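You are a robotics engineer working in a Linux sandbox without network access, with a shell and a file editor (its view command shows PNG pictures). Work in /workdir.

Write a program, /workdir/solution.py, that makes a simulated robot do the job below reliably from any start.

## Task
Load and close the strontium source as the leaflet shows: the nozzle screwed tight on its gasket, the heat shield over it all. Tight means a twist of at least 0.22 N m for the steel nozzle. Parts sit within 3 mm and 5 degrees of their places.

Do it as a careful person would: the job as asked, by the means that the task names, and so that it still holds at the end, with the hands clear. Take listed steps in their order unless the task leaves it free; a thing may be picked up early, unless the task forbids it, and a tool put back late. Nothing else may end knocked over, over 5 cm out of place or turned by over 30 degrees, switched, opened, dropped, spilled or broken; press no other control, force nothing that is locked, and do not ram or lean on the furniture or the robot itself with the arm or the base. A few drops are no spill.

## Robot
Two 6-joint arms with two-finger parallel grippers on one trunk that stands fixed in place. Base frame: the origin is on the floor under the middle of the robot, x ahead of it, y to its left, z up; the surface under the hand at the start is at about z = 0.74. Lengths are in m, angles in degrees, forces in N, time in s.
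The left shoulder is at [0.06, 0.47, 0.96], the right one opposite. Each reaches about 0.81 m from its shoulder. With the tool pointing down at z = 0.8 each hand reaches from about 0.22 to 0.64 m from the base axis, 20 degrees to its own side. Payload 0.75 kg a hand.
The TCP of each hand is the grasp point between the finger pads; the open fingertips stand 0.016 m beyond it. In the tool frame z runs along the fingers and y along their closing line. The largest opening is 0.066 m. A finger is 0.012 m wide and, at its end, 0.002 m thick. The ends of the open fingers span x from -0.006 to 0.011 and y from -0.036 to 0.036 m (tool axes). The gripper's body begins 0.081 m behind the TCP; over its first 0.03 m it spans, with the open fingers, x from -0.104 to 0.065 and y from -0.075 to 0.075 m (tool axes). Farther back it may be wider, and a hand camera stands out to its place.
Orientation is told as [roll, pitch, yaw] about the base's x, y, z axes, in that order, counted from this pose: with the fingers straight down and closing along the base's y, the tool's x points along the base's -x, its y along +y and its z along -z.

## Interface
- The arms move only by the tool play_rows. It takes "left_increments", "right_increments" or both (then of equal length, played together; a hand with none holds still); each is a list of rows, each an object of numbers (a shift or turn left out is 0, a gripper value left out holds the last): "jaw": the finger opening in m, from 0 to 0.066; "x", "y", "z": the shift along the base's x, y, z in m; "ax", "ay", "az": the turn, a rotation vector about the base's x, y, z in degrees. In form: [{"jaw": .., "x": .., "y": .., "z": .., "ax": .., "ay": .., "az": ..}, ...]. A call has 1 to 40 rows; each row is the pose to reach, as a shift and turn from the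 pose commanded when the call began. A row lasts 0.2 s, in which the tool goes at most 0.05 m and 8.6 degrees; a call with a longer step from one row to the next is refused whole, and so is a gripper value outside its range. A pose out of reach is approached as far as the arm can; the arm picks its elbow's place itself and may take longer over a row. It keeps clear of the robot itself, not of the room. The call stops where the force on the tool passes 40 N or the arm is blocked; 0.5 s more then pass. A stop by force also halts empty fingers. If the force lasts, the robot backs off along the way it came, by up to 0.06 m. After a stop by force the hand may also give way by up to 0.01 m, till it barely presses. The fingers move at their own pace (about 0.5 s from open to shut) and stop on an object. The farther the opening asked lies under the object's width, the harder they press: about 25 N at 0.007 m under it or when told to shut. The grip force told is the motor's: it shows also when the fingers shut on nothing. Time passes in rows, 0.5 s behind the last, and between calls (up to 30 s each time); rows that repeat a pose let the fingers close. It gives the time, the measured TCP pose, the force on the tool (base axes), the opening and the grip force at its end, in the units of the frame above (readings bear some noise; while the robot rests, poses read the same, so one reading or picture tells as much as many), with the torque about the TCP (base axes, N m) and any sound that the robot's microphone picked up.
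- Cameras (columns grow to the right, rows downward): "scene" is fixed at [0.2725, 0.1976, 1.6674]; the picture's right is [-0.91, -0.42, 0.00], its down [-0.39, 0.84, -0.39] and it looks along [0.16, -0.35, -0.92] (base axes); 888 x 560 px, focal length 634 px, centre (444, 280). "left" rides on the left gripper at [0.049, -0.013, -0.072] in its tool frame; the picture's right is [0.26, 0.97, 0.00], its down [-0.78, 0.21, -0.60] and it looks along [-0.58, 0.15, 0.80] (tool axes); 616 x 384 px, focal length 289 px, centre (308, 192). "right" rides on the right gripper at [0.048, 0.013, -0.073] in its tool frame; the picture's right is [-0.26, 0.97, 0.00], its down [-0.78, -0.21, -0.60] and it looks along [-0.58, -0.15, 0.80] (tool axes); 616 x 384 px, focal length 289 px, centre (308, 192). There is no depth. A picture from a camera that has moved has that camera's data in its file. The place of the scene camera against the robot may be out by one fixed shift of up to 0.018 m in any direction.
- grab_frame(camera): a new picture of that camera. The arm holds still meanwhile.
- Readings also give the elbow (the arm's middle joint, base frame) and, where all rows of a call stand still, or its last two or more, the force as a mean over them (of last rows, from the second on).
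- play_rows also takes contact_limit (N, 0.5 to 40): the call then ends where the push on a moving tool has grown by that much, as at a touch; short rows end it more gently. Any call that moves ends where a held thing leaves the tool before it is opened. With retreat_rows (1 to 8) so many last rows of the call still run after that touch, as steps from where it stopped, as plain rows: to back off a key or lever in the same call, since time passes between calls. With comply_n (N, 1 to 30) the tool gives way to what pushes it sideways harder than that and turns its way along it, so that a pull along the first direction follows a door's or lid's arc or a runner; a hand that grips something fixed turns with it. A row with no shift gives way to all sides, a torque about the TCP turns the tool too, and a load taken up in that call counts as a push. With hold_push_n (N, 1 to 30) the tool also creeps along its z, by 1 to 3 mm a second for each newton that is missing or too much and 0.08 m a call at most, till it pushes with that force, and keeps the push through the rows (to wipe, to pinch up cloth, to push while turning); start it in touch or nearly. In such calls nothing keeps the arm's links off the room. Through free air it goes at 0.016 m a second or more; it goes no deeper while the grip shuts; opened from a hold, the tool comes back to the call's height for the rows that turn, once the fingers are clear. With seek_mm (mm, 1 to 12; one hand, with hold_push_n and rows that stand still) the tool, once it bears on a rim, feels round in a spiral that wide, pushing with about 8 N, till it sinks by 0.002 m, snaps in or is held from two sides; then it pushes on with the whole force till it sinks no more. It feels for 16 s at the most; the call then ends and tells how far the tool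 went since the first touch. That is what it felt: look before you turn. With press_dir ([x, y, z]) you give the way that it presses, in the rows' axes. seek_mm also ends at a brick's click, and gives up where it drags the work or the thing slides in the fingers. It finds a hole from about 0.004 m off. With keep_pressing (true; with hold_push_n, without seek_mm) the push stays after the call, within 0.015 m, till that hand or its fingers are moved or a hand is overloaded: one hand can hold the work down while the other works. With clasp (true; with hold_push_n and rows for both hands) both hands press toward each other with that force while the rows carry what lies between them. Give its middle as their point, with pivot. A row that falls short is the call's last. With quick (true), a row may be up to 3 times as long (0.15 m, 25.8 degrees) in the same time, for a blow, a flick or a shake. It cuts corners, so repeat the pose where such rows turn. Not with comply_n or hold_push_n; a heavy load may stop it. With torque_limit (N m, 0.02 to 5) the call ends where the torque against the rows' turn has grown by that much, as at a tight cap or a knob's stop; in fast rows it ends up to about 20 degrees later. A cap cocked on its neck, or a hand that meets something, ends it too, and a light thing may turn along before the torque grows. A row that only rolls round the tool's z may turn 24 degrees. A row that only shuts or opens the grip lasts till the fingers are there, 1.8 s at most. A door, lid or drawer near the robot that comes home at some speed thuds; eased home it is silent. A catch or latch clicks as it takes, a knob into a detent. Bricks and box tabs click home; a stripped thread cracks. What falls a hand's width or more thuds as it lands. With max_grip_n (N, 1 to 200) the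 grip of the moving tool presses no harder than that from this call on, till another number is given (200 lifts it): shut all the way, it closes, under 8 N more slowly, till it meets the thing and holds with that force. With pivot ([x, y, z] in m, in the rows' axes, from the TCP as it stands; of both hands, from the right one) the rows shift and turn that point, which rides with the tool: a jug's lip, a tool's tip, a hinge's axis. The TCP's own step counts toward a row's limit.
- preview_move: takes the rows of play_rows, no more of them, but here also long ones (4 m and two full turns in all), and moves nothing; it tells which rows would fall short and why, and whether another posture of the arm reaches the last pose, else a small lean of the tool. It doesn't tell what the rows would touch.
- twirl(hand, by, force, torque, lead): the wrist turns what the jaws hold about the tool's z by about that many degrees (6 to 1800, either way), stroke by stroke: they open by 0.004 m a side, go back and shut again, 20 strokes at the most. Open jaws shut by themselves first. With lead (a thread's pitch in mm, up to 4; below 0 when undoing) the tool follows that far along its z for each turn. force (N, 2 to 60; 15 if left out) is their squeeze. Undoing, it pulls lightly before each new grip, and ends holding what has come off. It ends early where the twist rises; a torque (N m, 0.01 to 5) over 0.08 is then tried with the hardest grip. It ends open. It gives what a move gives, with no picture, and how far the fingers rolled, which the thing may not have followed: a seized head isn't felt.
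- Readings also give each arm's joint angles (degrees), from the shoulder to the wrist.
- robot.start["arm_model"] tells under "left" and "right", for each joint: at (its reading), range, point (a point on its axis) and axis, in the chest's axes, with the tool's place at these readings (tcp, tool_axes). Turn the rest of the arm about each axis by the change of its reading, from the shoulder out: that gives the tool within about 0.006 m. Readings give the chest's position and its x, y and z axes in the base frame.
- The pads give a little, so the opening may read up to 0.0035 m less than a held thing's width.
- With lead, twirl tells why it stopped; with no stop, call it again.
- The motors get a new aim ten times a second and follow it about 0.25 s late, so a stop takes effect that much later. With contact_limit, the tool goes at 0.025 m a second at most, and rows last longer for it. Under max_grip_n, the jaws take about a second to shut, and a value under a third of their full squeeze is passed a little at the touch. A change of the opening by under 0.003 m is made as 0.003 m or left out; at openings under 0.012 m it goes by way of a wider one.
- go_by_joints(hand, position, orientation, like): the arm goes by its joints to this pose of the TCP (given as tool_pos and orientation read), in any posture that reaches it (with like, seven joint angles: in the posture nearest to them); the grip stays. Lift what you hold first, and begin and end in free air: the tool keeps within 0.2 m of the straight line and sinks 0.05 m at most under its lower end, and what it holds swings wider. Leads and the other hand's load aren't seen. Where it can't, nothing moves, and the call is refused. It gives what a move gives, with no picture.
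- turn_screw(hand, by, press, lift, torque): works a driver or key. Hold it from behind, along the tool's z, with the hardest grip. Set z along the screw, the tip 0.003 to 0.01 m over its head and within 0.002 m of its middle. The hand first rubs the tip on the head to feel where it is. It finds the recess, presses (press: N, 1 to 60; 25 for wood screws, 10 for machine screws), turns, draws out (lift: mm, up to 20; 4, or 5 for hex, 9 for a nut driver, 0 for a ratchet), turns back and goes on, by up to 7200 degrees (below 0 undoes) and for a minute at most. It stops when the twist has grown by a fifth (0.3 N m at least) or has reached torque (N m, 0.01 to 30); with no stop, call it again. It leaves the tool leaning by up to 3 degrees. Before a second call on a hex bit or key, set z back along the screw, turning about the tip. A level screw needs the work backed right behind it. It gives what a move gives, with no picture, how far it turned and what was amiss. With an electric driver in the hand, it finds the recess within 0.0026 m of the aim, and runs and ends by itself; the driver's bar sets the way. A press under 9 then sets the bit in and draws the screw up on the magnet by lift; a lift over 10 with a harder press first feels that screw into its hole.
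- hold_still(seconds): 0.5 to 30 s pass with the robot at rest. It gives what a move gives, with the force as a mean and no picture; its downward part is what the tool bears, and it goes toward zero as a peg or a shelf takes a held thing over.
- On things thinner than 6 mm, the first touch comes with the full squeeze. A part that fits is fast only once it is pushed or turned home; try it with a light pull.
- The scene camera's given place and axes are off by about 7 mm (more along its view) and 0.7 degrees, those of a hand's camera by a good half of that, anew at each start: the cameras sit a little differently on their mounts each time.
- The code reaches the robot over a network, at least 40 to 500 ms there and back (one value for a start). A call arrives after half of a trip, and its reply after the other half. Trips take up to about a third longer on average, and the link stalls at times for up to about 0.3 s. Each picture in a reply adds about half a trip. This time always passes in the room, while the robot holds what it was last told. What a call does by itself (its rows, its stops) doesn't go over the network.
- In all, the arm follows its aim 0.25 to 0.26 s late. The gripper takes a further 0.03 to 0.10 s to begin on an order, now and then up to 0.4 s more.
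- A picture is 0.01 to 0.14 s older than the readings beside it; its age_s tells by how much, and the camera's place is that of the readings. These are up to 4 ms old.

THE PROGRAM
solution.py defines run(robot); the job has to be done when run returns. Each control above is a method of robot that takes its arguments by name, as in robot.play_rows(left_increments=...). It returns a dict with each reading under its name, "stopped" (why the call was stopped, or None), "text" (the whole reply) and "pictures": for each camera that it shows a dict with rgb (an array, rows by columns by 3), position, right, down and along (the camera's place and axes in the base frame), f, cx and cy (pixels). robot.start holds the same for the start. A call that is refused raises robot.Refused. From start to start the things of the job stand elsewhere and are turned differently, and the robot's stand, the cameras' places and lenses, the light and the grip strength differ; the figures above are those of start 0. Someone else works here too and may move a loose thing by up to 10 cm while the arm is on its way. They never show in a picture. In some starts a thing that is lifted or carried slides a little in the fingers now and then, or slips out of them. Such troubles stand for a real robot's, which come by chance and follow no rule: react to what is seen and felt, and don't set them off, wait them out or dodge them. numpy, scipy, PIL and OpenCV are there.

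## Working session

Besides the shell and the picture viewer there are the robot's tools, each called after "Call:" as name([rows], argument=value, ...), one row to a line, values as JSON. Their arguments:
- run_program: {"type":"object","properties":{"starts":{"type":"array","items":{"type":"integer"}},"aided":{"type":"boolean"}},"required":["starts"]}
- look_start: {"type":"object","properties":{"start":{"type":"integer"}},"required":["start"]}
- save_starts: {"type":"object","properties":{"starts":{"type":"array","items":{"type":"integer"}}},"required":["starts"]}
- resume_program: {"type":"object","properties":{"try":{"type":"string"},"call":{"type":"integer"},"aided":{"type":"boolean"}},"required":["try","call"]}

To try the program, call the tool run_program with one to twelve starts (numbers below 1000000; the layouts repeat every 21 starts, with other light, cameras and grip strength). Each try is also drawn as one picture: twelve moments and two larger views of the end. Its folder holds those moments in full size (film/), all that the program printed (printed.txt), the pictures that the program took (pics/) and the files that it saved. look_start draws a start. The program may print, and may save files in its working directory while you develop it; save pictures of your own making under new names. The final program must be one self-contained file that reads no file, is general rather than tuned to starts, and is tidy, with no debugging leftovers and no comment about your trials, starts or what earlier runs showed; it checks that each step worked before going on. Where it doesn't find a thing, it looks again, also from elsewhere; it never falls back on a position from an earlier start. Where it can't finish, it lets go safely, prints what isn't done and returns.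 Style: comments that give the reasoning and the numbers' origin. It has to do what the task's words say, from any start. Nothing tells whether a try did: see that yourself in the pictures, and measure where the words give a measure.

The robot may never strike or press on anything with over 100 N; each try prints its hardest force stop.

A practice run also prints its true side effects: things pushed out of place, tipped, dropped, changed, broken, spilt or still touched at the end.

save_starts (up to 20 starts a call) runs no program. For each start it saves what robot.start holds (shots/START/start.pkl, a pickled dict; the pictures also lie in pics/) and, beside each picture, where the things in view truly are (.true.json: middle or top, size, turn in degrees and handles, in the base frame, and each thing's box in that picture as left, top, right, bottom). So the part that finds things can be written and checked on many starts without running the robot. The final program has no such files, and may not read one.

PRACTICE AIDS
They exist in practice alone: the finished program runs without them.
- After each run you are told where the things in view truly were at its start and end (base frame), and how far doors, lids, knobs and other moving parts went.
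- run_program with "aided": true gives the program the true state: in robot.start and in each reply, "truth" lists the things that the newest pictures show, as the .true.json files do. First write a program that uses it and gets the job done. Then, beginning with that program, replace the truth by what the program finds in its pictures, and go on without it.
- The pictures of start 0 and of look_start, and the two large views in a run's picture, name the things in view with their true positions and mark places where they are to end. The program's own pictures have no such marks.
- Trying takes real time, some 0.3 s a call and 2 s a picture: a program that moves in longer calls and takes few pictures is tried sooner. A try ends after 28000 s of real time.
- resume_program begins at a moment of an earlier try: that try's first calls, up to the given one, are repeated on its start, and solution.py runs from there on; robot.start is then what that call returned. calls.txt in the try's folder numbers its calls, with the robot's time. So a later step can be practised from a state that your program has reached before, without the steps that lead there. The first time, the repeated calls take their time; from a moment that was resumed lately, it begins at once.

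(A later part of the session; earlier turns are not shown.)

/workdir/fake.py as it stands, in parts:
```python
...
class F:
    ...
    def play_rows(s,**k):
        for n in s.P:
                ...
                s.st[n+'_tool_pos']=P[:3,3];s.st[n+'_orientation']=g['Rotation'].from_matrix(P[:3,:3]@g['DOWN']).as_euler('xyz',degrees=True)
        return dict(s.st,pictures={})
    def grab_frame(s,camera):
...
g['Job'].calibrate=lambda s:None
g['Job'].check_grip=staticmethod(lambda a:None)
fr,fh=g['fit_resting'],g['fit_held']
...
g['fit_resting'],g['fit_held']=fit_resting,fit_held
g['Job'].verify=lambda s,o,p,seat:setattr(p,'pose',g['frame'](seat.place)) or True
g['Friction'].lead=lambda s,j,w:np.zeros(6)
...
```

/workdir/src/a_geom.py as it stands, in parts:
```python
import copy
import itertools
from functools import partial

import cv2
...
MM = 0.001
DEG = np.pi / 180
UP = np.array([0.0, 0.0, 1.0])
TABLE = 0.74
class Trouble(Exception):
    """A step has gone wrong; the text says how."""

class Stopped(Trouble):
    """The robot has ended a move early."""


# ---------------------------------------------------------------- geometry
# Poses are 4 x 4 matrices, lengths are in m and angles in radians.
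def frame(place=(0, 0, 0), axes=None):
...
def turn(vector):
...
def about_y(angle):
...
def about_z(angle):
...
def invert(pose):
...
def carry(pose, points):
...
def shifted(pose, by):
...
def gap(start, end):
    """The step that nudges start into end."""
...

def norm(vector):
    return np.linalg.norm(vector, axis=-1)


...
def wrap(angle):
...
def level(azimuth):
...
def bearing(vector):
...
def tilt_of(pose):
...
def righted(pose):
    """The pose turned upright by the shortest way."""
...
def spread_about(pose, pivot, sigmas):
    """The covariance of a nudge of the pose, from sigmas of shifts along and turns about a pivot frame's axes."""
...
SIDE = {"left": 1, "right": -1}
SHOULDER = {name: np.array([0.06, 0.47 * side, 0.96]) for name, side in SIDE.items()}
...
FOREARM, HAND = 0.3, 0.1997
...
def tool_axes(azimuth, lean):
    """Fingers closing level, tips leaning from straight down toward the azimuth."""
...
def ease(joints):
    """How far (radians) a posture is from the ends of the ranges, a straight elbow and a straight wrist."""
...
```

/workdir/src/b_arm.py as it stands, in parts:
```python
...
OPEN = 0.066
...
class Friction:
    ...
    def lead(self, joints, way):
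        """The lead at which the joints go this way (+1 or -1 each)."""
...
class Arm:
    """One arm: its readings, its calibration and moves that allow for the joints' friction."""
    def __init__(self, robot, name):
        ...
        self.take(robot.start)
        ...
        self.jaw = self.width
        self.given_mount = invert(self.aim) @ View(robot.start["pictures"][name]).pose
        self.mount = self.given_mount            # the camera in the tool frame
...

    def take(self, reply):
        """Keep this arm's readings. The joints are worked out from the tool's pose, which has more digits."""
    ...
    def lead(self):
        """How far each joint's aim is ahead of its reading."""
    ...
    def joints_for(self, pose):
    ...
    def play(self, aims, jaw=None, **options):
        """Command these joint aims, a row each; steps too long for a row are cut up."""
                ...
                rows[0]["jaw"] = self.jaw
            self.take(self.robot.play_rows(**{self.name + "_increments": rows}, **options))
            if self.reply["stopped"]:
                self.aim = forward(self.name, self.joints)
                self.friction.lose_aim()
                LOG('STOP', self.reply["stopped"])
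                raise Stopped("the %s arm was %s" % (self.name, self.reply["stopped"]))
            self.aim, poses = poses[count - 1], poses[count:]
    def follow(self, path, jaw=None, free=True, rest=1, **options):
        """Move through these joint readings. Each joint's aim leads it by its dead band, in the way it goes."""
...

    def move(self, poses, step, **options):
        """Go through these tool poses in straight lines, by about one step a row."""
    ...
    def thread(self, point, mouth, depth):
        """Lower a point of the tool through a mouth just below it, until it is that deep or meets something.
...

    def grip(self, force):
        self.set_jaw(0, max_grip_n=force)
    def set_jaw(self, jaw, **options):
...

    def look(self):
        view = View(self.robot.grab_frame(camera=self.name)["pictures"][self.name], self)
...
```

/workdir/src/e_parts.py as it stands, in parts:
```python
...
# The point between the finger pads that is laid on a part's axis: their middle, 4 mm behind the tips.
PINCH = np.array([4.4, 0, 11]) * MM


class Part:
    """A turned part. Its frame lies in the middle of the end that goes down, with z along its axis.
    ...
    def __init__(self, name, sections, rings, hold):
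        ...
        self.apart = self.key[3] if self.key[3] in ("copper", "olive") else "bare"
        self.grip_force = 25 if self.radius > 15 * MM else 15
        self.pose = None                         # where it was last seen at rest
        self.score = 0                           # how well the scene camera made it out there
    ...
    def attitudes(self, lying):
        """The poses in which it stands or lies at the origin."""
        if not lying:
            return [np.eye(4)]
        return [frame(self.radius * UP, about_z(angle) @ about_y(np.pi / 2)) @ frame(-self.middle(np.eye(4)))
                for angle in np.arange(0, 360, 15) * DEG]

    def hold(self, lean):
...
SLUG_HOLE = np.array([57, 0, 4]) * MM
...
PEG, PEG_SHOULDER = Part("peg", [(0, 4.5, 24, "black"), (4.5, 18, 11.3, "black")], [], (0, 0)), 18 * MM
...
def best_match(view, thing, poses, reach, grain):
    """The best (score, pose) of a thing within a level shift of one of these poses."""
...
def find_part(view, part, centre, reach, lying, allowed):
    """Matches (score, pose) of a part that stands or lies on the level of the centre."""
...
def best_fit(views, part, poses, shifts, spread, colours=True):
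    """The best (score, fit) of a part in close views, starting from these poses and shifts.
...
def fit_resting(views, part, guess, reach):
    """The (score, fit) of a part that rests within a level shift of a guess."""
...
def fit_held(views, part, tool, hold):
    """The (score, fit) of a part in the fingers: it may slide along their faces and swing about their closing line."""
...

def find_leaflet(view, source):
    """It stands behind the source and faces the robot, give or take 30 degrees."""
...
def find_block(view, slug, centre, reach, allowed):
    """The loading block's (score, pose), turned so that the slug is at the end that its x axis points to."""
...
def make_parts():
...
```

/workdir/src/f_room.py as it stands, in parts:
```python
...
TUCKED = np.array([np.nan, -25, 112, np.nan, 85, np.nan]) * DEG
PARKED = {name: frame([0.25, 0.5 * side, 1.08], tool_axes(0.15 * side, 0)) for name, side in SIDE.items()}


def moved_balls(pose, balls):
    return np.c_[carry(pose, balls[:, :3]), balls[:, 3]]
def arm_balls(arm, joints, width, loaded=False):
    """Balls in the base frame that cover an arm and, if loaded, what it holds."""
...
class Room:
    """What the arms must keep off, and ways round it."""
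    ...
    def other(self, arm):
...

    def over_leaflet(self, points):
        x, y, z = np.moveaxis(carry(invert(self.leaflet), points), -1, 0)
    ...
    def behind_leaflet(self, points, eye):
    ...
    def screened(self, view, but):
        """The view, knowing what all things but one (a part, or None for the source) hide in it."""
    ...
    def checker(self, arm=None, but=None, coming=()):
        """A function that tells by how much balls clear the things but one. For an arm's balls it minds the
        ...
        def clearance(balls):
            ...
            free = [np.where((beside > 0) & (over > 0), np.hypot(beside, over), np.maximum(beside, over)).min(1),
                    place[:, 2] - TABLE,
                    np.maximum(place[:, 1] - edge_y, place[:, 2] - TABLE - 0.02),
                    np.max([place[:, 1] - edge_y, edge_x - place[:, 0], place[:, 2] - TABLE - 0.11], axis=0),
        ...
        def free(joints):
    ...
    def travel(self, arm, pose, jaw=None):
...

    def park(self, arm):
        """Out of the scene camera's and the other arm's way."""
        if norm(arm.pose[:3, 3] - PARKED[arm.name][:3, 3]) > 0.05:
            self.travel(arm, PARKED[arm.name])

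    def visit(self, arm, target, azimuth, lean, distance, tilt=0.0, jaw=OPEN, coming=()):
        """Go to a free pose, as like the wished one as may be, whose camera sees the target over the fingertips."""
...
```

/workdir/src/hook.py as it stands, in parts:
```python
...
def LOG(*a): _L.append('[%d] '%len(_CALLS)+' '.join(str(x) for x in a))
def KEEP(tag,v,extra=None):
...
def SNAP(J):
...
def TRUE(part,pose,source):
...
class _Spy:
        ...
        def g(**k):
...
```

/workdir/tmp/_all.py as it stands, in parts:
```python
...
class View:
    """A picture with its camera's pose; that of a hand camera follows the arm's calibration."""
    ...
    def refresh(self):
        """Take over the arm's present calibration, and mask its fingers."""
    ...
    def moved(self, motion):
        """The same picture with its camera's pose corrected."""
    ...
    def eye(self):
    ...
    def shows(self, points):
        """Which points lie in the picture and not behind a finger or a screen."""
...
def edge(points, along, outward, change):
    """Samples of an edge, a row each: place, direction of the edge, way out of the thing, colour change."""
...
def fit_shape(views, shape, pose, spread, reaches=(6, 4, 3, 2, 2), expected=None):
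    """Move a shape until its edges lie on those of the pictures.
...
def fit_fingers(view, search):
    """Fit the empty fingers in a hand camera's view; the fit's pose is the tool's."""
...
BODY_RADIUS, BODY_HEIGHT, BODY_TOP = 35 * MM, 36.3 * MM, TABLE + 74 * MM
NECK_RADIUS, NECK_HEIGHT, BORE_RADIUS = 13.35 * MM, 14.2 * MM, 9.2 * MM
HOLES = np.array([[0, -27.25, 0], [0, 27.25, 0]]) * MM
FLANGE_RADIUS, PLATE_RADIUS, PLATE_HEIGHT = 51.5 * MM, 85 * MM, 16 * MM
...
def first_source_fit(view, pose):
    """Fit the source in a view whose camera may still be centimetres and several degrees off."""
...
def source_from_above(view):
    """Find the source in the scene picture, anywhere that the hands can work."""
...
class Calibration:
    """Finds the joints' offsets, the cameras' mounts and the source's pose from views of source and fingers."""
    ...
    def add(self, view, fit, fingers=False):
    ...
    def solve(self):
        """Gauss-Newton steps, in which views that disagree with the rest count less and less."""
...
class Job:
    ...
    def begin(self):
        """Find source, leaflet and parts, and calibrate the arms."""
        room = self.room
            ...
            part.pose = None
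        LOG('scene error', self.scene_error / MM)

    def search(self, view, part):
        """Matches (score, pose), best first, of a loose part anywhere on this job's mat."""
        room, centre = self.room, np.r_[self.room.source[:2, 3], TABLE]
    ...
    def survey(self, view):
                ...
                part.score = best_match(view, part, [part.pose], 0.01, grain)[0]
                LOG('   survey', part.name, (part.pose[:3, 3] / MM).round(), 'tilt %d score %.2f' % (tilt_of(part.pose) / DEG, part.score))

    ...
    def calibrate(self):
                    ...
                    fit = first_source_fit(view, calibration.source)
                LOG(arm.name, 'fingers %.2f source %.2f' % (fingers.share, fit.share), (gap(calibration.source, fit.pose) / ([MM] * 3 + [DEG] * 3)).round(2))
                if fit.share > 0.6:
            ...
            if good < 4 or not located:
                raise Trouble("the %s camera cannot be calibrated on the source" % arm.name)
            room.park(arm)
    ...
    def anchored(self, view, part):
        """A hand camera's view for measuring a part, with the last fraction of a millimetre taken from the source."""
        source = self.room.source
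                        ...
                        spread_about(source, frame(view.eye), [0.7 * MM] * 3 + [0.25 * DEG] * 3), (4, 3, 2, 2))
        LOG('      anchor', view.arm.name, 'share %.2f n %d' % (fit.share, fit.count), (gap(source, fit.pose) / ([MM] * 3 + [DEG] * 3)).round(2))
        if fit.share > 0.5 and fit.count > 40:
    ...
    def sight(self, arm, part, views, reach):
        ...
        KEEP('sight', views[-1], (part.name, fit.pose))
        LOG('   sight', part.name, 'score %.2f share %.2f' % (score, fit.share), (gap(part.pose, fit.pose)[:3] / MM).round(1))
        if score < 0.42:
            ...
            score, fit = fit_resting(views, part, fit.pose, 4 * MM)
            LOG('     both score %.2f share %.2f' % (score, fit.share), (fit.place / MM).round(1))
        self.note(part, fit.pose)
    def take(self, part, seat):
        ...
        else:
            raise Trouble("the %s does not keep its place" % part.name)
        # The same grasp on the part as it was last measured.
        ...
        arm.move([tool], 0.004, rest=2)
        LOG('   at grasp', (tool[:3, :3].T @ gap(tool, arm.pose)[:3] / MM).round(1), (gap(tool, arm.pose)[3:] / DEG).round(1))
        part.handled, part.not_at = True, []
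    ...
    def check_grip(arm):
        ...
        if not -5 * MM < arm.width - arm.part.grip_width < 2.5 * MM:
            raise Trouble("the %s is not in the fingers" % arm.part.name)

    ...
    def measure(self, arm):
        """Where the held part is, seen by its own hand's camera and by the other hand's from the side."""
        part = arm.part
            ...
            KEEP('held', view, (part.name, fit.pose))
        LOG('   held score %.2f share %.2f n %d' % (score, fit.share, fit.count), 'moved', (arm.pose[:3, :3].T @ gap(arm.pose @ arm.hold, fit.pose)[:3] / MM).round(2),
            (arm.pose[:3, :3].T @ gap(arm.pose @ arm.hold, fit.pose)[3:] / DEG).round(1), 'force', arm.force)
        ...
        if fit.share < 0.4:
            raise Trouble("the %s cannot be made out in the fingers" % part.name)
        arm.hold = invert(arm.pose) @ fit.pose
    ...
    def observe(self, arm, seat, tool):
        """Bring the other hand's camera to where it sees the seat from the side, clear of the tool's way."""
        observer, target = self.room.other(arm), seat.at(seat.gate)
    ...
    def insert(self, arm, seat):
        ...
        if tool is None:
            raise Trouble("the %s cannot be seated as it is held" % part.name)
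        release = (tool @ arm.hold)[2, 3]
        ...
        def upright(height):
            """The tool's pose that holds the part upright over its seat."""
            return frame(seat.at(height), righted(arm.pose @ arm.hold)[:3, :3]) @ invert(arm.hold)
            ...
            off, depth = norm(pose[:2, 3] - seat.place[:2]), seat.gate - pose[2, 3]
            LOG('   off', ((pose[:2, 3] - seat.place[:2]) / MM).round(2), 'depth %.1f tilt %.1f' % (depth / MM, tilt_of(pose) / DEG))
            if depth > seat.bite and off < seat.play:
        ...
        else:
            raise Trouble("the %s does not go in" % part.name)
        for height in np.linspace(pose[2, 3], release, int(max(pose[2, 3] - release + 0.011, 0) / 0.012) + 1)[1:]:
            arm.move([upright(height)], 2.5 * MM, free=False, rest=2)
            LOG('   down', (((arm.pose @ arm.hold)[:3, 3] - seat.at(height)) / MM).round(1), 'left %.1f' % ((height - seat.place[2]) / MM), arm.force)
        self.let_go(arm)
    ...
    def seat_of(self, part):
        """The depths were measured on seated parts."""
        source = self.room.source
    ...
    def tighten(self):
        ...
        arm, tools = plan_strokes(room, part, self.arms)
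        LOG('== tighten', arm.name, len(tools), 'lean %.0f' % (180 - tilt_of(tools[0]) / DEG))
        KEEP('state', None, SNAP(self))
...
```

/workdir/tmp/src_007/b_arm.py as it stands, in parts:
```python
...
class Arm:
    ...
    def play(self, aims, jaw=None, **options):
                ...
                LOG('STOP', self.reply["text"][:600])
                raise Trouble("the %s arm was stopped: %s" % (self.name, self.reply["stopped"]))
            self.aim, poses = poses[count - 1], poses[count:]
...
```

```bash
cd /workdir && mkdir -p tmp/src_010 && cp src/*.py tmp/src_010/ && python3 - <<'EOF'
import re
def sub(path, old, new, count=1):
    s=open(path).read(); assert s.count(old)>=1, (path, old); open(path,'w').write(s.replace(old,new,count))

sub('src/a_geom.py','import copy\nimport itertools\nfrom functools import partial','import copy\nimport itertools\nfrom contextlib import suppress\nfrom functools import partial')
sub('src/a_geom.py','''class Stopped(Trouble):
    """The robot has ended a move early."""


''','')
sub('src/a_geom.py','''def norm(vector):''','''def near(pose, other, distance, angle):
    step = gap(pose, other)
    return norm(step[:3]) < distance and norm(step[3:]) < angle


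def norm(vector):''')

sub('src/b_arm.py','''            self.take(self.robot.play_rows(**{self.name + "_increments": rows}, **options))
''','''            try:
                self.take(self.robot.play_rows(**{self.name + "_increments": rows}, **options))
            except self.robot.Refused as refusal:
                raise Trouble("a move of the %s arm was refused: %s" % (self.name, refusal))
''')
sub('src/b_arm.py','''raise Stopped("the %s arm was %s" % (self.name, self.reply["stopped"]))''','''raise Trouble("the %s arm was stopped: %s" % (self.name, self.reply["stopped"]))''')
sub('src/b_arm.py','''    def move(self, poses, step, **options):''','''    def glide(self, pose):
        """Go to a pose by the joints' shortest way, which must be known to be free."""
        goal = self.joints_for(pose)
        self.follow(list(np.linspace(self.joints, goal, int(np.abs(goal - self.joints).max() / (6 * DEG)) + 2)[1:]), rest=2)

    def move(self, poses, step, **options):''')
sub('src/b_arm.py','''    def grip(self, force):''','''    def relax(self):
        """Stop pushing: bring each joint's aim to the middle of its dead band."""
        self.play([self.joints + self.friction.lead(self.joints, np.zeros(6))])

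    def grip(self, force):''')
sub('src/b_arm.py','''    def look(self):''','''    def grips(self, part):
        """The pads give, so the opening reads up to 3.5 mm less than a held part's width."""
        return -5 * MM < self.width - part.grip_width < 2.5 * MM

    def look(self):''')

sub('src/e_parts.py','''        self.grip_force = 25 if self.radius > 15 * MM else 15
''','''        self.grip_force = FULL_GRIP if self.radius > 15 * MM else 15
''')
sub('src/e_parts.py','''PINCH = np.array([4.4, 0, 11]) * MM
''','''PINCH = np.array([4.4, 0, 11]) * MM
# The value of max_grip_n that lifts the limit. The big steel parts get it; the small ones need only 15 N.
FULL_GRIP = 200
''')
sub('src/e_parts.py','''        if not lying:
            return [np.eye(4)]
        return [frame(self.radius * UP, about_z(angle) @ about_y(np.pi / 2)) @ frame(-self.middle(np.eye(4)))
                for angle in np.arange(0, 360, 15) * DEG]
''','''        return [self.lying(azimuth) for azimuth in np.arange(0, 360, 15) * DEG] if lying else [np.eye(4)]

    def lying(self, azimuth):
        """Its pose when it lies at the origin with its upper end toward the azimuth."""
        return frame(self.radius * UP, about_z(azimuth) @ about_y(np.pi / 2)) @ frame(-self.middle(np.eye(4)))
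''')
sub('src/e_parts.py','''def find_leaflet(view, source):''','''def fit_seated(views, part, seat, low, high):
    """The (score, fit) of a part that sticks in its seat, between these heights over its proper place."""
    gate, sigmas = frame(seat.at(seat.gate)), [0.5 * MM, 0.5 * MM, 2 * MM, 2 * DEG, 2 * DEG, 0.1 * DEG]
    return best_fit(views, part, [seat.pose], np.outer(np.arange(low, high + MM / 2, MM), UP),
                    lambda pose: spread_about(pose, gate, sigmas), colours=False)


def find_leaflet(view, source):''')

sub('src/f_room.py','''PARKED = {name: frame([0.25, 0.5 * side, 1.08], tool_axes(0.15 * side, 0)) for name, side in SIDE.items()}
''','''PARKED = {name: frame([0.25, 0.5 * side, 1.08], tool_axes(0.15 * side, 0)) for name, side in SIDE.items()}
# From these poses, higher than anything on the table, the hands' cameras overlook the mat.
LOOKOUTS = {name: [frame([0.3, y * side, 1.03], tool_axes(-0.2 * side, 0)) for y in (0.25, 0.05)] for name, side in SIDE.items()}
''')
sub('src/f_room.py','''                    place[:, 2] - TABLE,
''','''                    place[:, 2] - TABLE + 5 * MM * (radius < 5 * MM),    # the fingertips may touch the mat
''')
sub('src/f_room.py','''    def park(self, arm):
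        """Out of the scene camera's and the other arm's way."""
        if norm(arm.pose[:3, 3] - PARKED[arm.name][:3, 3]) > 0.05:
            self.travel(arm, PARKED[arm.name])
''','''    def park(self, *arms):
        """Out of the scene camera's and the other arm's way."""
        for arm in arms:
            if not parked(arm):
                self.travel(arm, PARKED[arm.name])
''')
sub('src/f_room.py','''def moved_balls(pose, balls):''','''def parked(arm):
    return near(arm.pose, PARKED[arm.name], 0.05, 20 * DEG)


def moved_balls(pose, balls):''')
sub('src/f_room.py','''    def over_leaflet(self, points):''','''    def on_mat(self, places, margin):
        """Which places lie that far within this job's part of the mat, which ends at the table's front edge."""
        x, y, _ = np.moveaxis(places - self.source[:3, 3], -1, 0)
        return np.min([x + 0.21, y + 0.3, 0.34 - y], axis=0) > margin

    def over_leaflet(self, points):''')
EOF
cat > src/g_plan.py <<'EOF'

# The fingers open by this much more than a part's width to take it, and to let it go.
TAKING_ROOM, LEAVING_ROOM = 14 * MM, 7 * MM
# The hand comes and goes along its fingers by this much, and lifts a part by as much.
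BACK_OFF = 45 * MM
# A screwing stroke, which lies evenly about the line from the shoulder.
STROKE = 90 * DEG


class Seat:
    """Where a part goes. Heights are those of its lower end: where the close fit begins (gate),
    and where it clears all that stands round the seat (clear)."""

    def __init__(self, pose, gate, clear):
        self.pose, self.place, self.gate, self.clear = pose, pose[:3, 3], gate, clear

    def at(self, height):
        return np.r_[self.place[:2], height]


def backed(tool, by=BACK_OFF):
    return shifted(tool, -by * tool[:3, 2])


def outward(arm, place):
    return bearing(place - SHOULDER[arm.name])


def awkwardness(arm, tools):
    """What it costs to bring the tool to these poses: about 1 for a posture that is just comfortable."""
    costs = []
    for tool in tools:
        joints = arm.joints_for(tool)
        if ease(joints) < 1 * DEG:
            return np.inf
        costs.append((max(0, 25 * DEG - ease(joints)) / (10 * DEG)) ** 2 + (joints[3] / (70 * DEG)) ** 2 + (joints[5] / (90 * DEG)) ** 2)
    return max(costs)


def tightness(arm, clearance, tools, widths):
    """What it costs that the hand comes near to things."""
    least = min(clearance(arm_balls(arm, arm.joints_for(tool), width)) for tool in tools for width in widths)
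    return np.inf if least < 0 else (max(0, 6 * MM - least) / (2.5 * MM)) ** 2


def cheapest(options, extra):
    """The least (cost, option), where each (cost, option) gets an extra cost that is slow to work out."""
    best = (np.inf, None)
    for cost, option in sorted(options, key=lambda pair: pair[0]):
        if cost >= best[0]:
            break
        best = min(best, (cost + extra(option), option), key=lambda pair: pair[0])
    return best


def spun_tools(pose, hold):
    """The tool's poses all round a part's axis."""
    return [pose @ frame(axes=about_z(spin)) @ invert(hold) for spin in np.arange(0, 360, 7.5) * DEG]


def plan_taking(room, arm, part, hold):
    """The (cost, tool pose) for taking a part from where it rests."""
    clearance, width = room.checker(), part.grip_width + TAKING_ROOM
    options = [(awkwardness(arm, [tool, backed(tool), shifted(tool, BACK_OFF * UP)]), tool) for tool in spun_tools(part.pose, hold)]
    return cheapest(options, lambda tool: tightness(arm, clearance, [tool, backed(tool, 0.02), backed(tool)], [width]))


def plan_seating(room, arm, part, hold, seat):
    """The (cost, tool pose) for letting a part go at its seat, or a little over it where the fingers have no room."""
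    clearance, options = room.checker(but=part), []
    for tool in spun_tools(seat.pose, hold):
        cost = awkwardness(arm, [tool, shifted(tool, (seat.clear + 0.025 - seat.place[2]) * UP), backed(tool)])
        options += [(cost + (drop / (5 * MM)) ** 2, shifted(tool, drop * UP)) for drop in np.array([0, 2, 4, 6, 9, 12, 16]) * MM
                    if drop <= max(4 * MM, (seat.gate - seat.place[2]) / 2)]
    widths = [part.grip_width, part.grip_width + LEAVING_ROOM]
    return cheapest(options, lambda tool: tightness(arm, clearance, [tool, backed(tool, 0.02)], widths))


def plan_hold(room, part, seat=None):
    """The (cost, (arm, hold)) that serves best where the part rests and, if one is given, at its seat."""
    def cost_of(option):
        arm, hold = option
        cost = plan_taking(room, arm, part, hold)[0]
        return cost + plan_seating(room, arm, part, hold, seat)[0] if seat and np.isfinite(cost) else cost

    # At a lean of 15 degrees the hand's own camera sees both the part's lower end and its seat.
    # A part that is only to be put elsewhere is best taken from straight above.
    wished = 15 * DEG if seat else tilt_of(part.pose)
    return cheapest([(((lean - wished) / (25 * DEG)) ** 2, (arm, part.hold(lean)))
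                     for arm in room.arms for lean in np.arange(-90, 136, 7.5) * DEG], cost_of)


def plan_grasp(room, part, seat):
    """The (arm, tool pose, hold) for taking a part. If no hold serves at its seat, it must be put down on the way."""
    cost, option = plan_hold(room, part, seat)
    option = option or plan_hold(room, part)[1]
    if option is None:
        raise Trouble("no hand can take the %s where it is" % part.name)
    arm, hold = option
    LOG('   plan', part.name, arm.name, round(np.arctan2(-hold[0, 2], -hold[2, 2]) / DEG), 'cost %.1f' % cost)
    return arm, plan_taking(room, arm, part, hold)[1], hold


def plan_resting(room, arm, seat):
    """The tool's pose for putting its part on a free spot of the mat, from where the seat is easily reached."""
    part, options = arm.part, []
    posts, space = room.posts(), part.length / 2 + 0.045
    for reach, azimuth in itertools.product((0.34, 0.42, 0.5), -SIDE[arm.name] * np.arange(0, 81, 10) * DEG):
        place = np.r_[(SHOULDER[arm.name] + reach * level(azimuth))[:2], TABLE]
        if room.on_mat(place, space) and min(room.over_leaflet(place), *(norm(posts[:, :2] - place[:2]) - posts[:, 2])) > space:
            # If it cannot be stood up, it lies with its lower end away from the arm: leaning outward, the hand can right it.
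            for pose in (frame(place), shifted(part.lying(azimuth + np.pi), place)):
                options.append(plan_seating(room, arm, part, arm.hold, Seat(pose, pose[2, 3], pose[2, 3] + 0.02)))

    def onward(tool):
        rested = copy.copy(part)
        rested.pose = tool @ arm.hold
        return min(plan_hold(room, rested, seat)[0], 100)

    tool = cheapest(sorted(options, key=lambda option: option[0])[:8], onward)[1]
    if tool is None:
        raise Trouble("there is no place to put the %s down" % part.name)
    return tool


def plan_turning(room, pinch):
    """The arm and the tool's pose that begin a screwing stroke: as upright as the arm reaches with ease."""
    for lean, arm in itertools.product(np.arange(0, 41, 1) * DEG, sorted(room.arms, key=lambda arm: norm(pinch - SHOULDER[arm.name]))):
        tool = frame(pinch, tool_axes(outward(arm, pinch) + STROKE / 2, lean)) @ frame(-PINCH)
        if ease(arm.joints_for(tool)) > 8 * DEG and ease(arm.joints_for(backed(tool))) > 0:
            return arm, tool
    raise Trouble("no hand can turn the nozzle")


def swivelled(arm, axis, facing):
    """The joints that keep the pinch on an upright axis while the hand faces another way.

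    Shoulder and elbow, which stick and jump, stay as they are. So the wrist keeps to its circle round the
    waist, where that meets the line through the axis along the facing, and the hand leans to reach the axis.
    """
    shoulder, wrist = SHOULDER[arm.name], carry(arm.pose, -HAND * UP)
    along, aside = (about_z(-facing) @ (axis - shoulder))[:2]
    short = along - np.sqrt(norm((wrist - shoulder)[:2]) ** 2 - aside ** 2)
    axes = tool_axes(facing, np.arcsin((short + PINCH[0]) / (HAND + PINCH[2])))
    return arm.joints_for(frame(np.r_[axis[:2], wrist[2]] - short * level(facing) + HAND * axes[:, 2], axes))
EOF
cat > src/h_job.py <<'EOF'


# --------------------------------------------------------------------- job

# Views of the source for each arm's calibration: swing from the line to its shoulder, lean and sideways tilt
# (degrees), distance (m) and finger opening (m). They differ enough to tell the joints' offsets apart.
CALIBRATION_VIEWS = [(0, 10, 0, 0.24, OPEN), (35, 15, 6, 0.2, 0.04), (-35, 15, -6, 0.2, OPEN),
                     (-15, 35, 6, 0.18, 0.04), (20, 30, -6, 0.16, OPEN), (0, 5, 0, 0.16, OPEN)]
# Where a part is aimed, beside the measured mouth of its seat, at the first try and at the later ones.
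SEARCH = np.array([(0, 0, 0), (0, 0, 0), (0.6, 0, 0), (-0.3, 0.5, 0), (-0.3, -0.5, 0)]) * MM
# The nozzle's lower end over the body's top when it stands loose on its thread, and when it is screwed home.
NOZZLE_LOOSE, NOZZLE_HOME = 12.2 * MM, 8.3 * MM
# The task asks for 0.22 N m. The reading is good to about 0.05 N m, so half as much again is aimed at;
# if the fingers slip before that, the lower figure will do.
TWIST_WANTED, TWIST_ENOUGH = 0.34, 0.27


class Job:
    def __init__(self, robot):
        self.robot = robot
        self.arms = [Arm(robot, name) for name in SIDE]
        self.parts = make_parts()
        self.crucible, self.slug, self.gasket, self.nozzle, self.shield = self.parts[2:]
        self.room = Room(self.arms, self.parts)
        self.scene_error = np.zeros(3)           # from where the scene camera puts things to where they are
        self.seated = []
        self.twists = []                         # all readings of the twist on the nozzle
        self.tight = False

    # ---- finding things

    def overviews(self):
        """Pictures of the whole mat: three by the scene camera, then some by each hand from high up."""
        for _ in range(3):
            self.room.park(*self.arms)
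            yield View(self.robot.grab_frame(camera="scene")["pictures"]["scene"]).moved(frame(self.scene_error))
        for arm in self.arms:
            for lookout in LOOKOUTS[arm.name]:
                self.room.park(*self.arms)
                arm.glide(lookout)
                view = arm.look()
                arm.glide(PARKED[arm.name])
                yield view

    def begin(self):
        """Find source, leaflet and parts, and calibrate the arms."""
        room = self.room
        for arm in self.arms:
            arm.glide(PARKED[arm.name])          # the hands start high over the table, and this leads up and back
        for view in self.overviews():
            room.source, score = source_from_above(view)
            LOG('source', room.source[:3, 3], 'score %.2f' % score)
            if score > 0.4:
                break
        else:
            raise Trouble("the source is not to be seen")
        scene, from_above = next(self.overviews()) if view.arm else view, room.source[:3, 3]
        room.leaflet = find_leaflet(scene, room.source)[1]
        self.survey(scene)
        self.calibrate()
        if view is scene:
            self.scene_error = (room.source[:3, 3] - from_above) * [1, 1, 0]
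        room.leaflet = shifted(room.leaflet, self.scene_error)
        for part in self.parts:
            part.pose = None
        LOG('scene error', self.scene_error / MM)

    def search(self, view, part):
        """Matches (score, pose), best first, of a loose part anywhere on this job's mat."""
        room, centre = self.room, np.r_[self.room.source[:2, 3], TABLE]
        view, others = room.screened(view, part), [one for one in self.parts if one is not part and one.pose is not None]

        def allowed(places):
            return room.on_mat(places, -0.04) & (norm((places - centre)[:, :2]) > FLANGE_RADIUS) \
                & view.shows(places) & ~room.behind_leaflet(places, view.eye)

        # At first the slug is in its block, the gasket is on its peg, the nozzle lies and the rest stand.
        # A part that has been in the fingers may stand or lie on the mat.
        rests = {self.slug: set(), self.gasket: {(PEG_SHOULDER, False)}}.get(part, {(0, part is self.nozzle)})
        if part.handled:
            rests |= {(0, False), (0, part is not self.gasket)}
        matches = [match for height, lying in rests for match in find_part(view, part, centre + height * UP, 0.45, lying, allowed)
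                   if all(norm(part.middle(match[1]) - one.middle(one.pose)) > 0.9 * (part.radius + one.radius) for one in others)]
        score, block = find_block(view, part, centre, 0.45, allowed) if part is self.slug else (0, None)
        if score > 0.15:
            room.stands[part] = [[*carry(block, [x, 0, 0])[:2], 24 * MM, TABLE + 22 * MM] for x in np.linspace(-60, 60, 6) * MM]
            matches.append((score, block @ frame(SLUG_HOLE)))
        return sorted(matches, key=lambda match: -match[0])

    def survey(self, view):
        """Bring the loose parts' places up to date from an overview, beginning with those easiest to tell."""
        grain = view.grain(1.0)
        loose = [part for part in (self.shield, self.gasket, *self.parts[:2], self.slug, self.crucible, self.nozzle)
                 if part not in self.seated]
        for part in loose:
            if part.pose is not None and not view.arm and best_match(view, part, [part.pose], 0.01, grain)[0] < 0.6 * part.score:
                part.pose = None
        for part in (part for part in loose if part.pose is None):
            matches = [pose for score, pose in self.search(view, part) if score > 0.15
                       and all(norm(part.middle(pose) - place) > 0.02 for place in part.not_at)]
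            if matches:
                self.note(part, matches[0])
                part.score = best_match(view, part, [part.pose], 0.01, grain)[0]
                LOG('   survey', part.name, (part.pose[:3, 3] / MM).round(), 'tilt %d score %.2f' % (tilt_of(part.pose) / DEG, part.score))

    def note(self, part, pose):
        part.pose = pose
        if part is self.gasket and pose[2, 3] > TABLE + PEG_SHOULDER / 2:
            PEG.pose = frame([*pose[:2, 3], TABLE])
            self.room.stands[part] = PEG.posts()

    def calibrate(self):
        room = self.room
        calibration = Calibration(self.arms, room.source)
        for arm in self.arms:
            good, located = 0, False
            for swing, lean, tilt, distance, jaw in CALIBRATION_VIEWS * 2:
                target = room.source[:3, 3]
                try:
                    room.visit(arm, target, outward(arm, target) + swing * DEG, lean * DEG, distance, tilt * DEG, jaw)
                except Trouble as trouble:
                    print(trouble)
                    continue
                view = arm.look()
                fingers = fit_fingers(view, search=not located)
                if fingers.share > 0.6:
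                    located = True
                    calibration.add(view, fingers, fingers=True)
                    calibration.solve()
                    view.refresh()
                fit = fit_shape([view], source_shape, calibration.source, [5 * MM] * 3 + [2 * DEG] * 3, (8, 6, 4, 3, 2, 2))
                if fit.share < 0.7:
                    fit = first_source_fit(view, calibration.source)
                LOG(arm.name, 'fingers %.2f source %.2f' % (fingers.share, fit.share), (gap(calibration.source, fit.pose) / ([MM] * 3 + [DEG] * 3)).round(2))
                if fit.share > 0.6:
                    good += 1
                    calibration.add(view, fit)
                    calibration.solve()
                    room.source = calibration.source
                if good >= len(CALIBRATION_VIEWS) and located:
                    break
            if good < 4 or not located:
                raise Trouble("the %s camera cannot be calibrated on the source" % arm.name)
            room.park(arm)
        LOG('cal', room.source[:3, 3], [(arm.zero / DEG).round(2) for arm in self.arms])

    def anchored(self, view, part):
        """A hand camera's view for measuring a part, with the last fraction of a millimetre taken from the source."""
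        source = self.room.source
        fit = fit_shape([self.room.screened(view, None)], source_shape, source,
                        spread_about(source, frame(view.eye), [0.7 * MM] * 3 + [0.25 * DEG] * 3), (4, 3, 2, 2))
        LOG('      anchor', view.arm.name, 'share %.2f n %d' % (fit.share, fit.count), (gap(source, fit.pose) / ([MM] * 3 + [DEG] * 3)).round(2))
        if fit.share > 0.5 and fit.count > 40:
            view = view.moved(source @ invert(fit.pose))
        return self.room.screened(view, part)

    # ---- taking a part

    def sight(self, arm, part, views, reach):
        """Look at a resting part once more and fit it in all these views. Tells whether it is there."""
        views.append(self.room.screened(arm.look(), part))
        score, fit = fit_resting(views[-1:], part, part.pose, reach)
        KEEP('sight', views[-1], (part.name, fit.pose))
        LOG('   sight', part.name, 'score %.2f share %.2f' % (score, fit.share), (gap(part.pose, fit.pose)[:3] / MM).round(1))
        if score < 0.42:
            part.not_at.append(part.middle(part.pose))
            part.pose = None
            return False
        if len(views) > 1:
            if norm(part.middle(fit.pose) - part.middle(part.pose)) > 6 * MM:
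                del views[:-1]                   # it has been moved since the earlier views
            score, fit = fit_resting(views, part, fit.pose, 4 * MM)
            LOG('     both score %.2f share %.2f' % (score, fit.share), (fit.place / MM).round(1))
        LOG('     truth', TRUE(part, fit.pose, self.room.source))
        self.note(part, fit.pose)
        return True

    def approach(self, part, seat):
        """Look at a part from the side, and then along the way in. Gives its grasp, or None if it is not there."""
        room, views, middle = self.room, [], part.middle(part.pose)
        try:
            arm, tool, hold = plan_grasp(room, part, seat)
            facing = bearing(np.cross(tool[:3, 1], UP))
        except Trouble:
            arm, facing = min(self.arms, key=lambda arm: norm(middle - SHOULDER[arm.name])), 0
        across = min(facing + np.array([-115, -65, 65, 115]) * DEG, key=lambda azimuth: abs(wrap(azimuth - outward(arm, middle))))
        room.visit(arm, middle, across, 15 * DEG, 0.15 + 2 * part.radius)
        if not self.sight(arm, part, views, 0.03):
            return None
        for _ in range(3):
            before = part.pose
            arm, tool, hold = plan_grasp(room, part, seat)
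            room.park(room.other(arm))
            room.travel(arm, backed(tool), jaw=OPEN)
            if not self.sight(arm, part, views, 0.02):
                return None
            if norm(part.middle(before) - part.middle(part.pose)) < 5 * MM and before[:3, 2] @ part.pose[:3, 2] > 0.98:
                # The same grasp on the part as it was last measured.
                swing = turn(np.cross(before[:3, 2], part.pose[:3, 2]))
                return arm, frame(part.pose[:3, 3], swing) @ frame(-before[:3, 3]) @ tool, hold
        raise Trouble("the %s does not keep its place" % part.name)

    def pick_up(self, part, arm, tool, hold):
        """From the backed-off pose of a grasp, take the part and lift it."""
        arm.move([backed(tool, 0.025)], 0.008, jaw=part.grip_width + TAKING_ROOM)
        for _ in range(3):
            arm.move([tool], 0.004, rest=2)
            LOG('   at grasp', (tool[:3, :3].T @ gap(tool, arm.pose)[:3] / MM).round(1), (gap(tool, arm.pose)[3:] / DEG).round(1))
            if near(arm.pose, tool, 2.5 * MM, 2 * DEG):
                break
        part.handled, part.not_at = True, []
        arm.grip(part.grip_force)
        LOG('   gripped', arm.width, arm.squeeze)
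        if not arm.grips(part):
            part.pose = None
            raise Trouble("the fingers have missed the %s" % part.name)
        arm.part, arm.hold, part.pose = part, hold, None
        arm.move([shifted(arm.pose, 0.02 * UP)], 0.004, free=False, rest=0)
        arm.move([shifted(arm.pose, (BACK_OFF - 0.02) * UP)], 0.008)

    def fetch(self, part, seat):
        """Find a loose part and pick it up."""
        for view in self.overviews():
            self.survey(view)
            grasp = part.pose is not None and self.approach(part, seat)
            if grasp:
                return self.pick_up(part, *grasp)
        part.not_at = []
        raise Trouble("the %s is not to be found" % part.name)

    # ---- seating a part

    def measure(self, arm):
        """Where the held part is, seen by its own hand's camera and by the other hand's from the side."""
        part = arm.part
        if not arm.grips(part):
            raise Trouble("the %s has left the fingers" % part.name)
        views = [self.anchored(one.look(), part) for one in (self.room.other(arm), arm)]
        score, fit = fit_held(views, part, arm.pose, arm.hold)
        for view in views:
            KEEP('held', view, (part.name, fit.pose))
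        LOG('   held score %.2f share %.2f n %d' % (score, fit.share, fit.count), 'moved', (arm.pose[:3, :3].T @ gap(arm.pose @ arm.hold, fit.pose)[:3] / MM).round(2),
            (arm.pose[:3, :3].T @ gap(arm.pose @ arm.hold, fit.pose)[3:] / DEG).round(1), 'force', arm.force)
        LOG('     truth', TRUE(part, fit.pose, self.room.source))
        if score < 0.33:
            raise Trouble("the %s cannot be made out in the fingers" % part.name)
        arm.hold = invert(arm.pose) @ fit.pose
        return fit.pose

    def observe(self, arm, seat, tool):
        """Bring the other hand's camera to where it sees the seat from the side, clear of the tool's way."""
        observer, target = self.room.other(arm), seat.at(seat.gate)
        straight, facing = outward(observer, target), bearing(np.cross(tool[:3, 1], UP))
        swing = min(wrap(facing + np.array([-90, 90]) * DEG - straight), key=abs)
        self.room.visit(observer, target, straight + np.clip(swing, -25 * DEG, 25 * DEG), 40 * DEG,
                        0.15 + 1.5 * arm.part.radius, coming=[tool, backed(tool)])

    def present(self, arm, seat):
        """Hold the part over its seat and measure it there. Gives the height at which it is to be let go."""
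        for _ in range(3):
            planned = arm.hold
            tool = plan_seating(self.room, arm, arm.part, planned, seat)[1]
            if tool is None:
                break
            release = (tool @ planned)[2, 3]
            self.room.travel(arm, shifted(tool, (seat.clear + 0.025 - release) * UP))
            self.observe(arm, seat, tool)
            self.measure(arm)
            if near(invert(arm.hold), invert(planned), 7 * MM, 8 * DEG):
                return release
        raise Trouble("the %s cannot be seated as it is held" % arm.part.name)

    def insert(self, arm, seat):
        def upright(height):
            """The tool's pose that holds the part upright over its seat."""
            return frame(seat.at(height), righted(arm.pose @ arm.hold)[:3, :3]) @ invert(arm.hold)

        release = self.present(arm, seat)
        arm.move([upright(seat.clear + 0.015), upright(seat.gate + 8 * MM)], 3 * MM, rest=2)
        for search in SEARCH:
            pose = self.measure(arm)
            if tilt_of(pose) > 1.5 * DEG or norm(pose[:3, 3] - seat.at(seat.gate + 7 * MM)) > 4 * MM:
                arm.move([upright(seat.gate + 14 * MM), upright(seat.gate + 8 * MM)], 2 * MM, rest=2)
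                self.measure(arm)
            arm.thread(arm.hold[:3, 3], seat.at(seat.gate) + search, 3.5 * MM)
            pose = self.measure(arm)
            off, depth = norm(pose[:2, 3] - seat.place[:2]), seat.gate - pose[2, 3]
            LOG('   off', ((pose[:2, 3] - seat.place[:2]) / MM).round(2), 'depth %.1f tilt %.1f' % (depth / MM, tilt_of(pose) / DEG))
            if depth > 2 * MM and off < 5 * MM:
                break
            arm.move([shifted(arm.pose, (depth + 9 * MM) * UP)], 3 * MM, free=False)
        else:
            raise Trouble("the %s does not go in" % arm.part.name)
        for height in np.linspace(pose[2, 3], release, int(max(pose[2, 3] - release + 0.011, 0) / 0.012) + 1)[1:]:
            arm.move([upright(height)], 2.5 * MM, free=False, rest=2)
            LOG('   down', (((arm.pose @ arm.hold)[:3, 3] - seat.at(height)) / MM).round(1), 'left %.1f' % ((height - seat.place[2]) / MM), arm.force)
            if (arm.pose @ arm.hold)[2, 3] > height + 8 * MM:
                break                            # the hand wedges it in the bore; let go, it slides home
        self.let_go(arm)

    def let_go(self, arm):
        part = arm.part
        arm.relax()
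        part.pose, arm.part = arm.pose @ arm.hold, None
        arm.set_jaw(part.grip_width + LEAVING_ROOM)
        arm.move([backed(arm.pose)], 0.006, free=False)

    def put_down(self, arm, seat):
        """Put the held part on the mat, to take it afresh."""
        self.room.park(self.room.other(arm))
        tool = plan_resting(self.room, arm, seat)
        LOG('   put down', (tool @ arm.hold)[:3, 3], 'tilt %d' % (tilt_of(tool @ arm.hold) / DEG))
        self.room.travel(arm, shifted(tool, BACK_OFF * UP))
        arm.move([shifted(tool, 0.012 * UP)], 0.006)
        arm.move([shifted(tool, -1 * MM * UP)], 0.003, free=False, rest=2)
        self.let_go(arm)

    def inspect(self, part, seat):
        """The pose of a part that sits or sticks in its seat, seen by both hands' cameras; None if it is not there."""
        target = seat.at(max(seat.gate, seat.place[2] + part.length / 2))
        for arm in filter(parked, self.arms):
            self.room.visit(arm, target, outward(arm, target), 35 * DEG, 0.15 + 1.5 * part.radius)
        views = [self.anchored(arm.look(), part) for arm in self.arms]
        for view in views:
            KEEP('seated', view, (part.name, seat.pose))
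        for low, high in ((-2 * MM, 2 * MM), (3 * MM, seat.gate - seat.place[2] + 3 * MM)):
            score, fit = fit_seated(views, part, seat, low, high)
            LOG('   inspect score %.2f share %.2f' % (score, fit.share), ((fit.place - seat.place) / MM).round(1), 'tilt %.1f' % (tilt_of(fit.pose) / DEG))
            LOG('     truth', TRUE(part, fit.pose, self.room.source))
            if score > 0.35:
                return fit.pose
        return None

    def seat_of(self, part):
        """The depths were measured on seated parts."""
        source = self.room.source
        top, neck = source[2, 3], source[2, 3] + NECK_HEIGHT
        clear = max([neck] + [one.pose[2, 3] + one.length for one in self.seated if one is not part])
        if part in self.parts[:2]:
            return Seat(frame(carry(source, HOLES[self.parts.index(part)] - 32 * MM * UP)), top, clear)
        crucible = top - 20 * MM
        rim = crucible + self.crucible.length
        height, gate = {self.crucible: (crucible, neck), self.slug: (crucible + 3.5 * MM, rim), self.gasket: (neck, rim),
                        self.nozzle: (top + NOZZLE_LOOSE, neck + self.gasket.length), self.shield: (top - BODY_HEIGHT, top)}[part]
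        return Seat(frame([*source[:2, 3], height]), gate, clear)

    def raise_load(self, arm, seat):
        """Draw a held part straight up, if it is in its seat or low over it."""
        place = (arm.pose @ arm.hold)[:3, 3]
        if norm(place[:2] - seat.place[:2]) < 0.02 and place[2] < seat.clear + 0.01:
            arm.move([shifted(arm.pose, (seat.clear + 0.02 - place[2]) * UP)], 0.004, free=False)

    def recover(self, seat):
        """After a trouble: find out whether the part is still held, get clear and park the empty hands."""
        for arm in self.arms:
            with suppress(Trouble):
                if arm.part:
                    arm.grip(arm.part.grip_force)
                    arm.part = arm.part if arm.grips(arm.part) else None
                if arm.part:
                    self.raise_load(arm, seat)
                    continue
                if arm.jaw == 0:
                    arm.set_jaw(arm.width + TAKING_ROOM)
                if arm.pose[2, 3] < seat.clear + 0.02:
                    arm.move([backed(arm.pose)], 0.006, free=False)
                self.room.park(arm)

    def install(self, part):
        """Fetch a part, put it in and check it; after a trouble, go on from the state that things are in."""
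        LOG('==', part.name)
        seat, maybe_in, misses, troubles = self.seat_of(part), False, 0, 0
        for _ in range(24):
            KEEP('state', None, SNAP(self))
            arm = next((arm for arm in self.arms if arm.part), None)
            try:
                if arm is None and not maybe_in:
                    self.fetch(part, seat)
                elif arm is None:
                    part.pose, maybe_in = self.inspect(part, seat), False
                    if part.pose is not None and abs(part.pose[2, 3] - seat.place[2]) < 2.8 * MM and tilt_of(part.pose) < 5 * DEG:
                        part.pose = seat.pose
                        return self.seated.append(part)
                    if part.pose is not None:
                        print("the %s is not home and is taken out again" % part.name)
                        arm, tool, hold = plan_grasp(self.room, part, seat)
                        self.room.park(self.room.other(arm))
                        self.room.travel(arm, backed(tool))
                        self.pick_up(part, arm, tool, hold)
                        self.raise_load(arm, seat)
                # The gasket is too flat to be taken from the mat, so it is kept in the fingers.
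                elif (misses < 2 or part is self.gasket) and plan_seating(self.room, arm, part, arm.hold, seat)[1] is not None:
                    maybe_in, misses = True, misses + 1
                    self.insert(arm, seat)
                else:
                    maybe_in, misses = False, 0
                    self.put_down(arm, seat)
            except Trouble as trouble:
                print(trouble)
                LOG('TROUBLE', trouble)
                maybe_in, troubles = part.handled, troubles + 1
                self.recover(seat)
                if troubles > 7:
                    break
        raise Trouble("the %s could not be put in" % part.name)

    # ---- tightening the nozzle

    def stroke(self, arm, start):
        """One turning stroke from the tool's start pose. Gives the highest twist that the nozzle has borne."""
        nozzle, axis = self.nozzle, self.nozzle.pose[:3, 3]
        facing, turned, peak = outward(arm, axis) + STROKE / 2, 0, 0
        if not near(arm.pose, start, 0.03, 20 * DEG):
            self.room.travel(arm, backed(start), jaw=nozzle.grip_width + TAKING_ROOM)
        for _ in range(2):
            if not near(arm.pose, start, 4 * MM, 4 * DEG):
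                arm.move([start], 0.004, rest=2)
                arm.relax()
        arm.follow([swivelled(arm, axis, facing)], free=False)
        arm.grip(FULL_GRIP)
        LOG('   grip', arm.width, arm.squeeze, arm.force, (gap(start, arm.pose) / ([MM] * 3 + [DEG] * 3)).round(1), 'truth', TRUE(nozzle, nozzle.pose, None))
        if not arm.grips(nozzle):
            raise Trouble("the fingers have missed the nozzle")
        twist = 0
        while turned < STROKE and peak < TWIST_WANTED:
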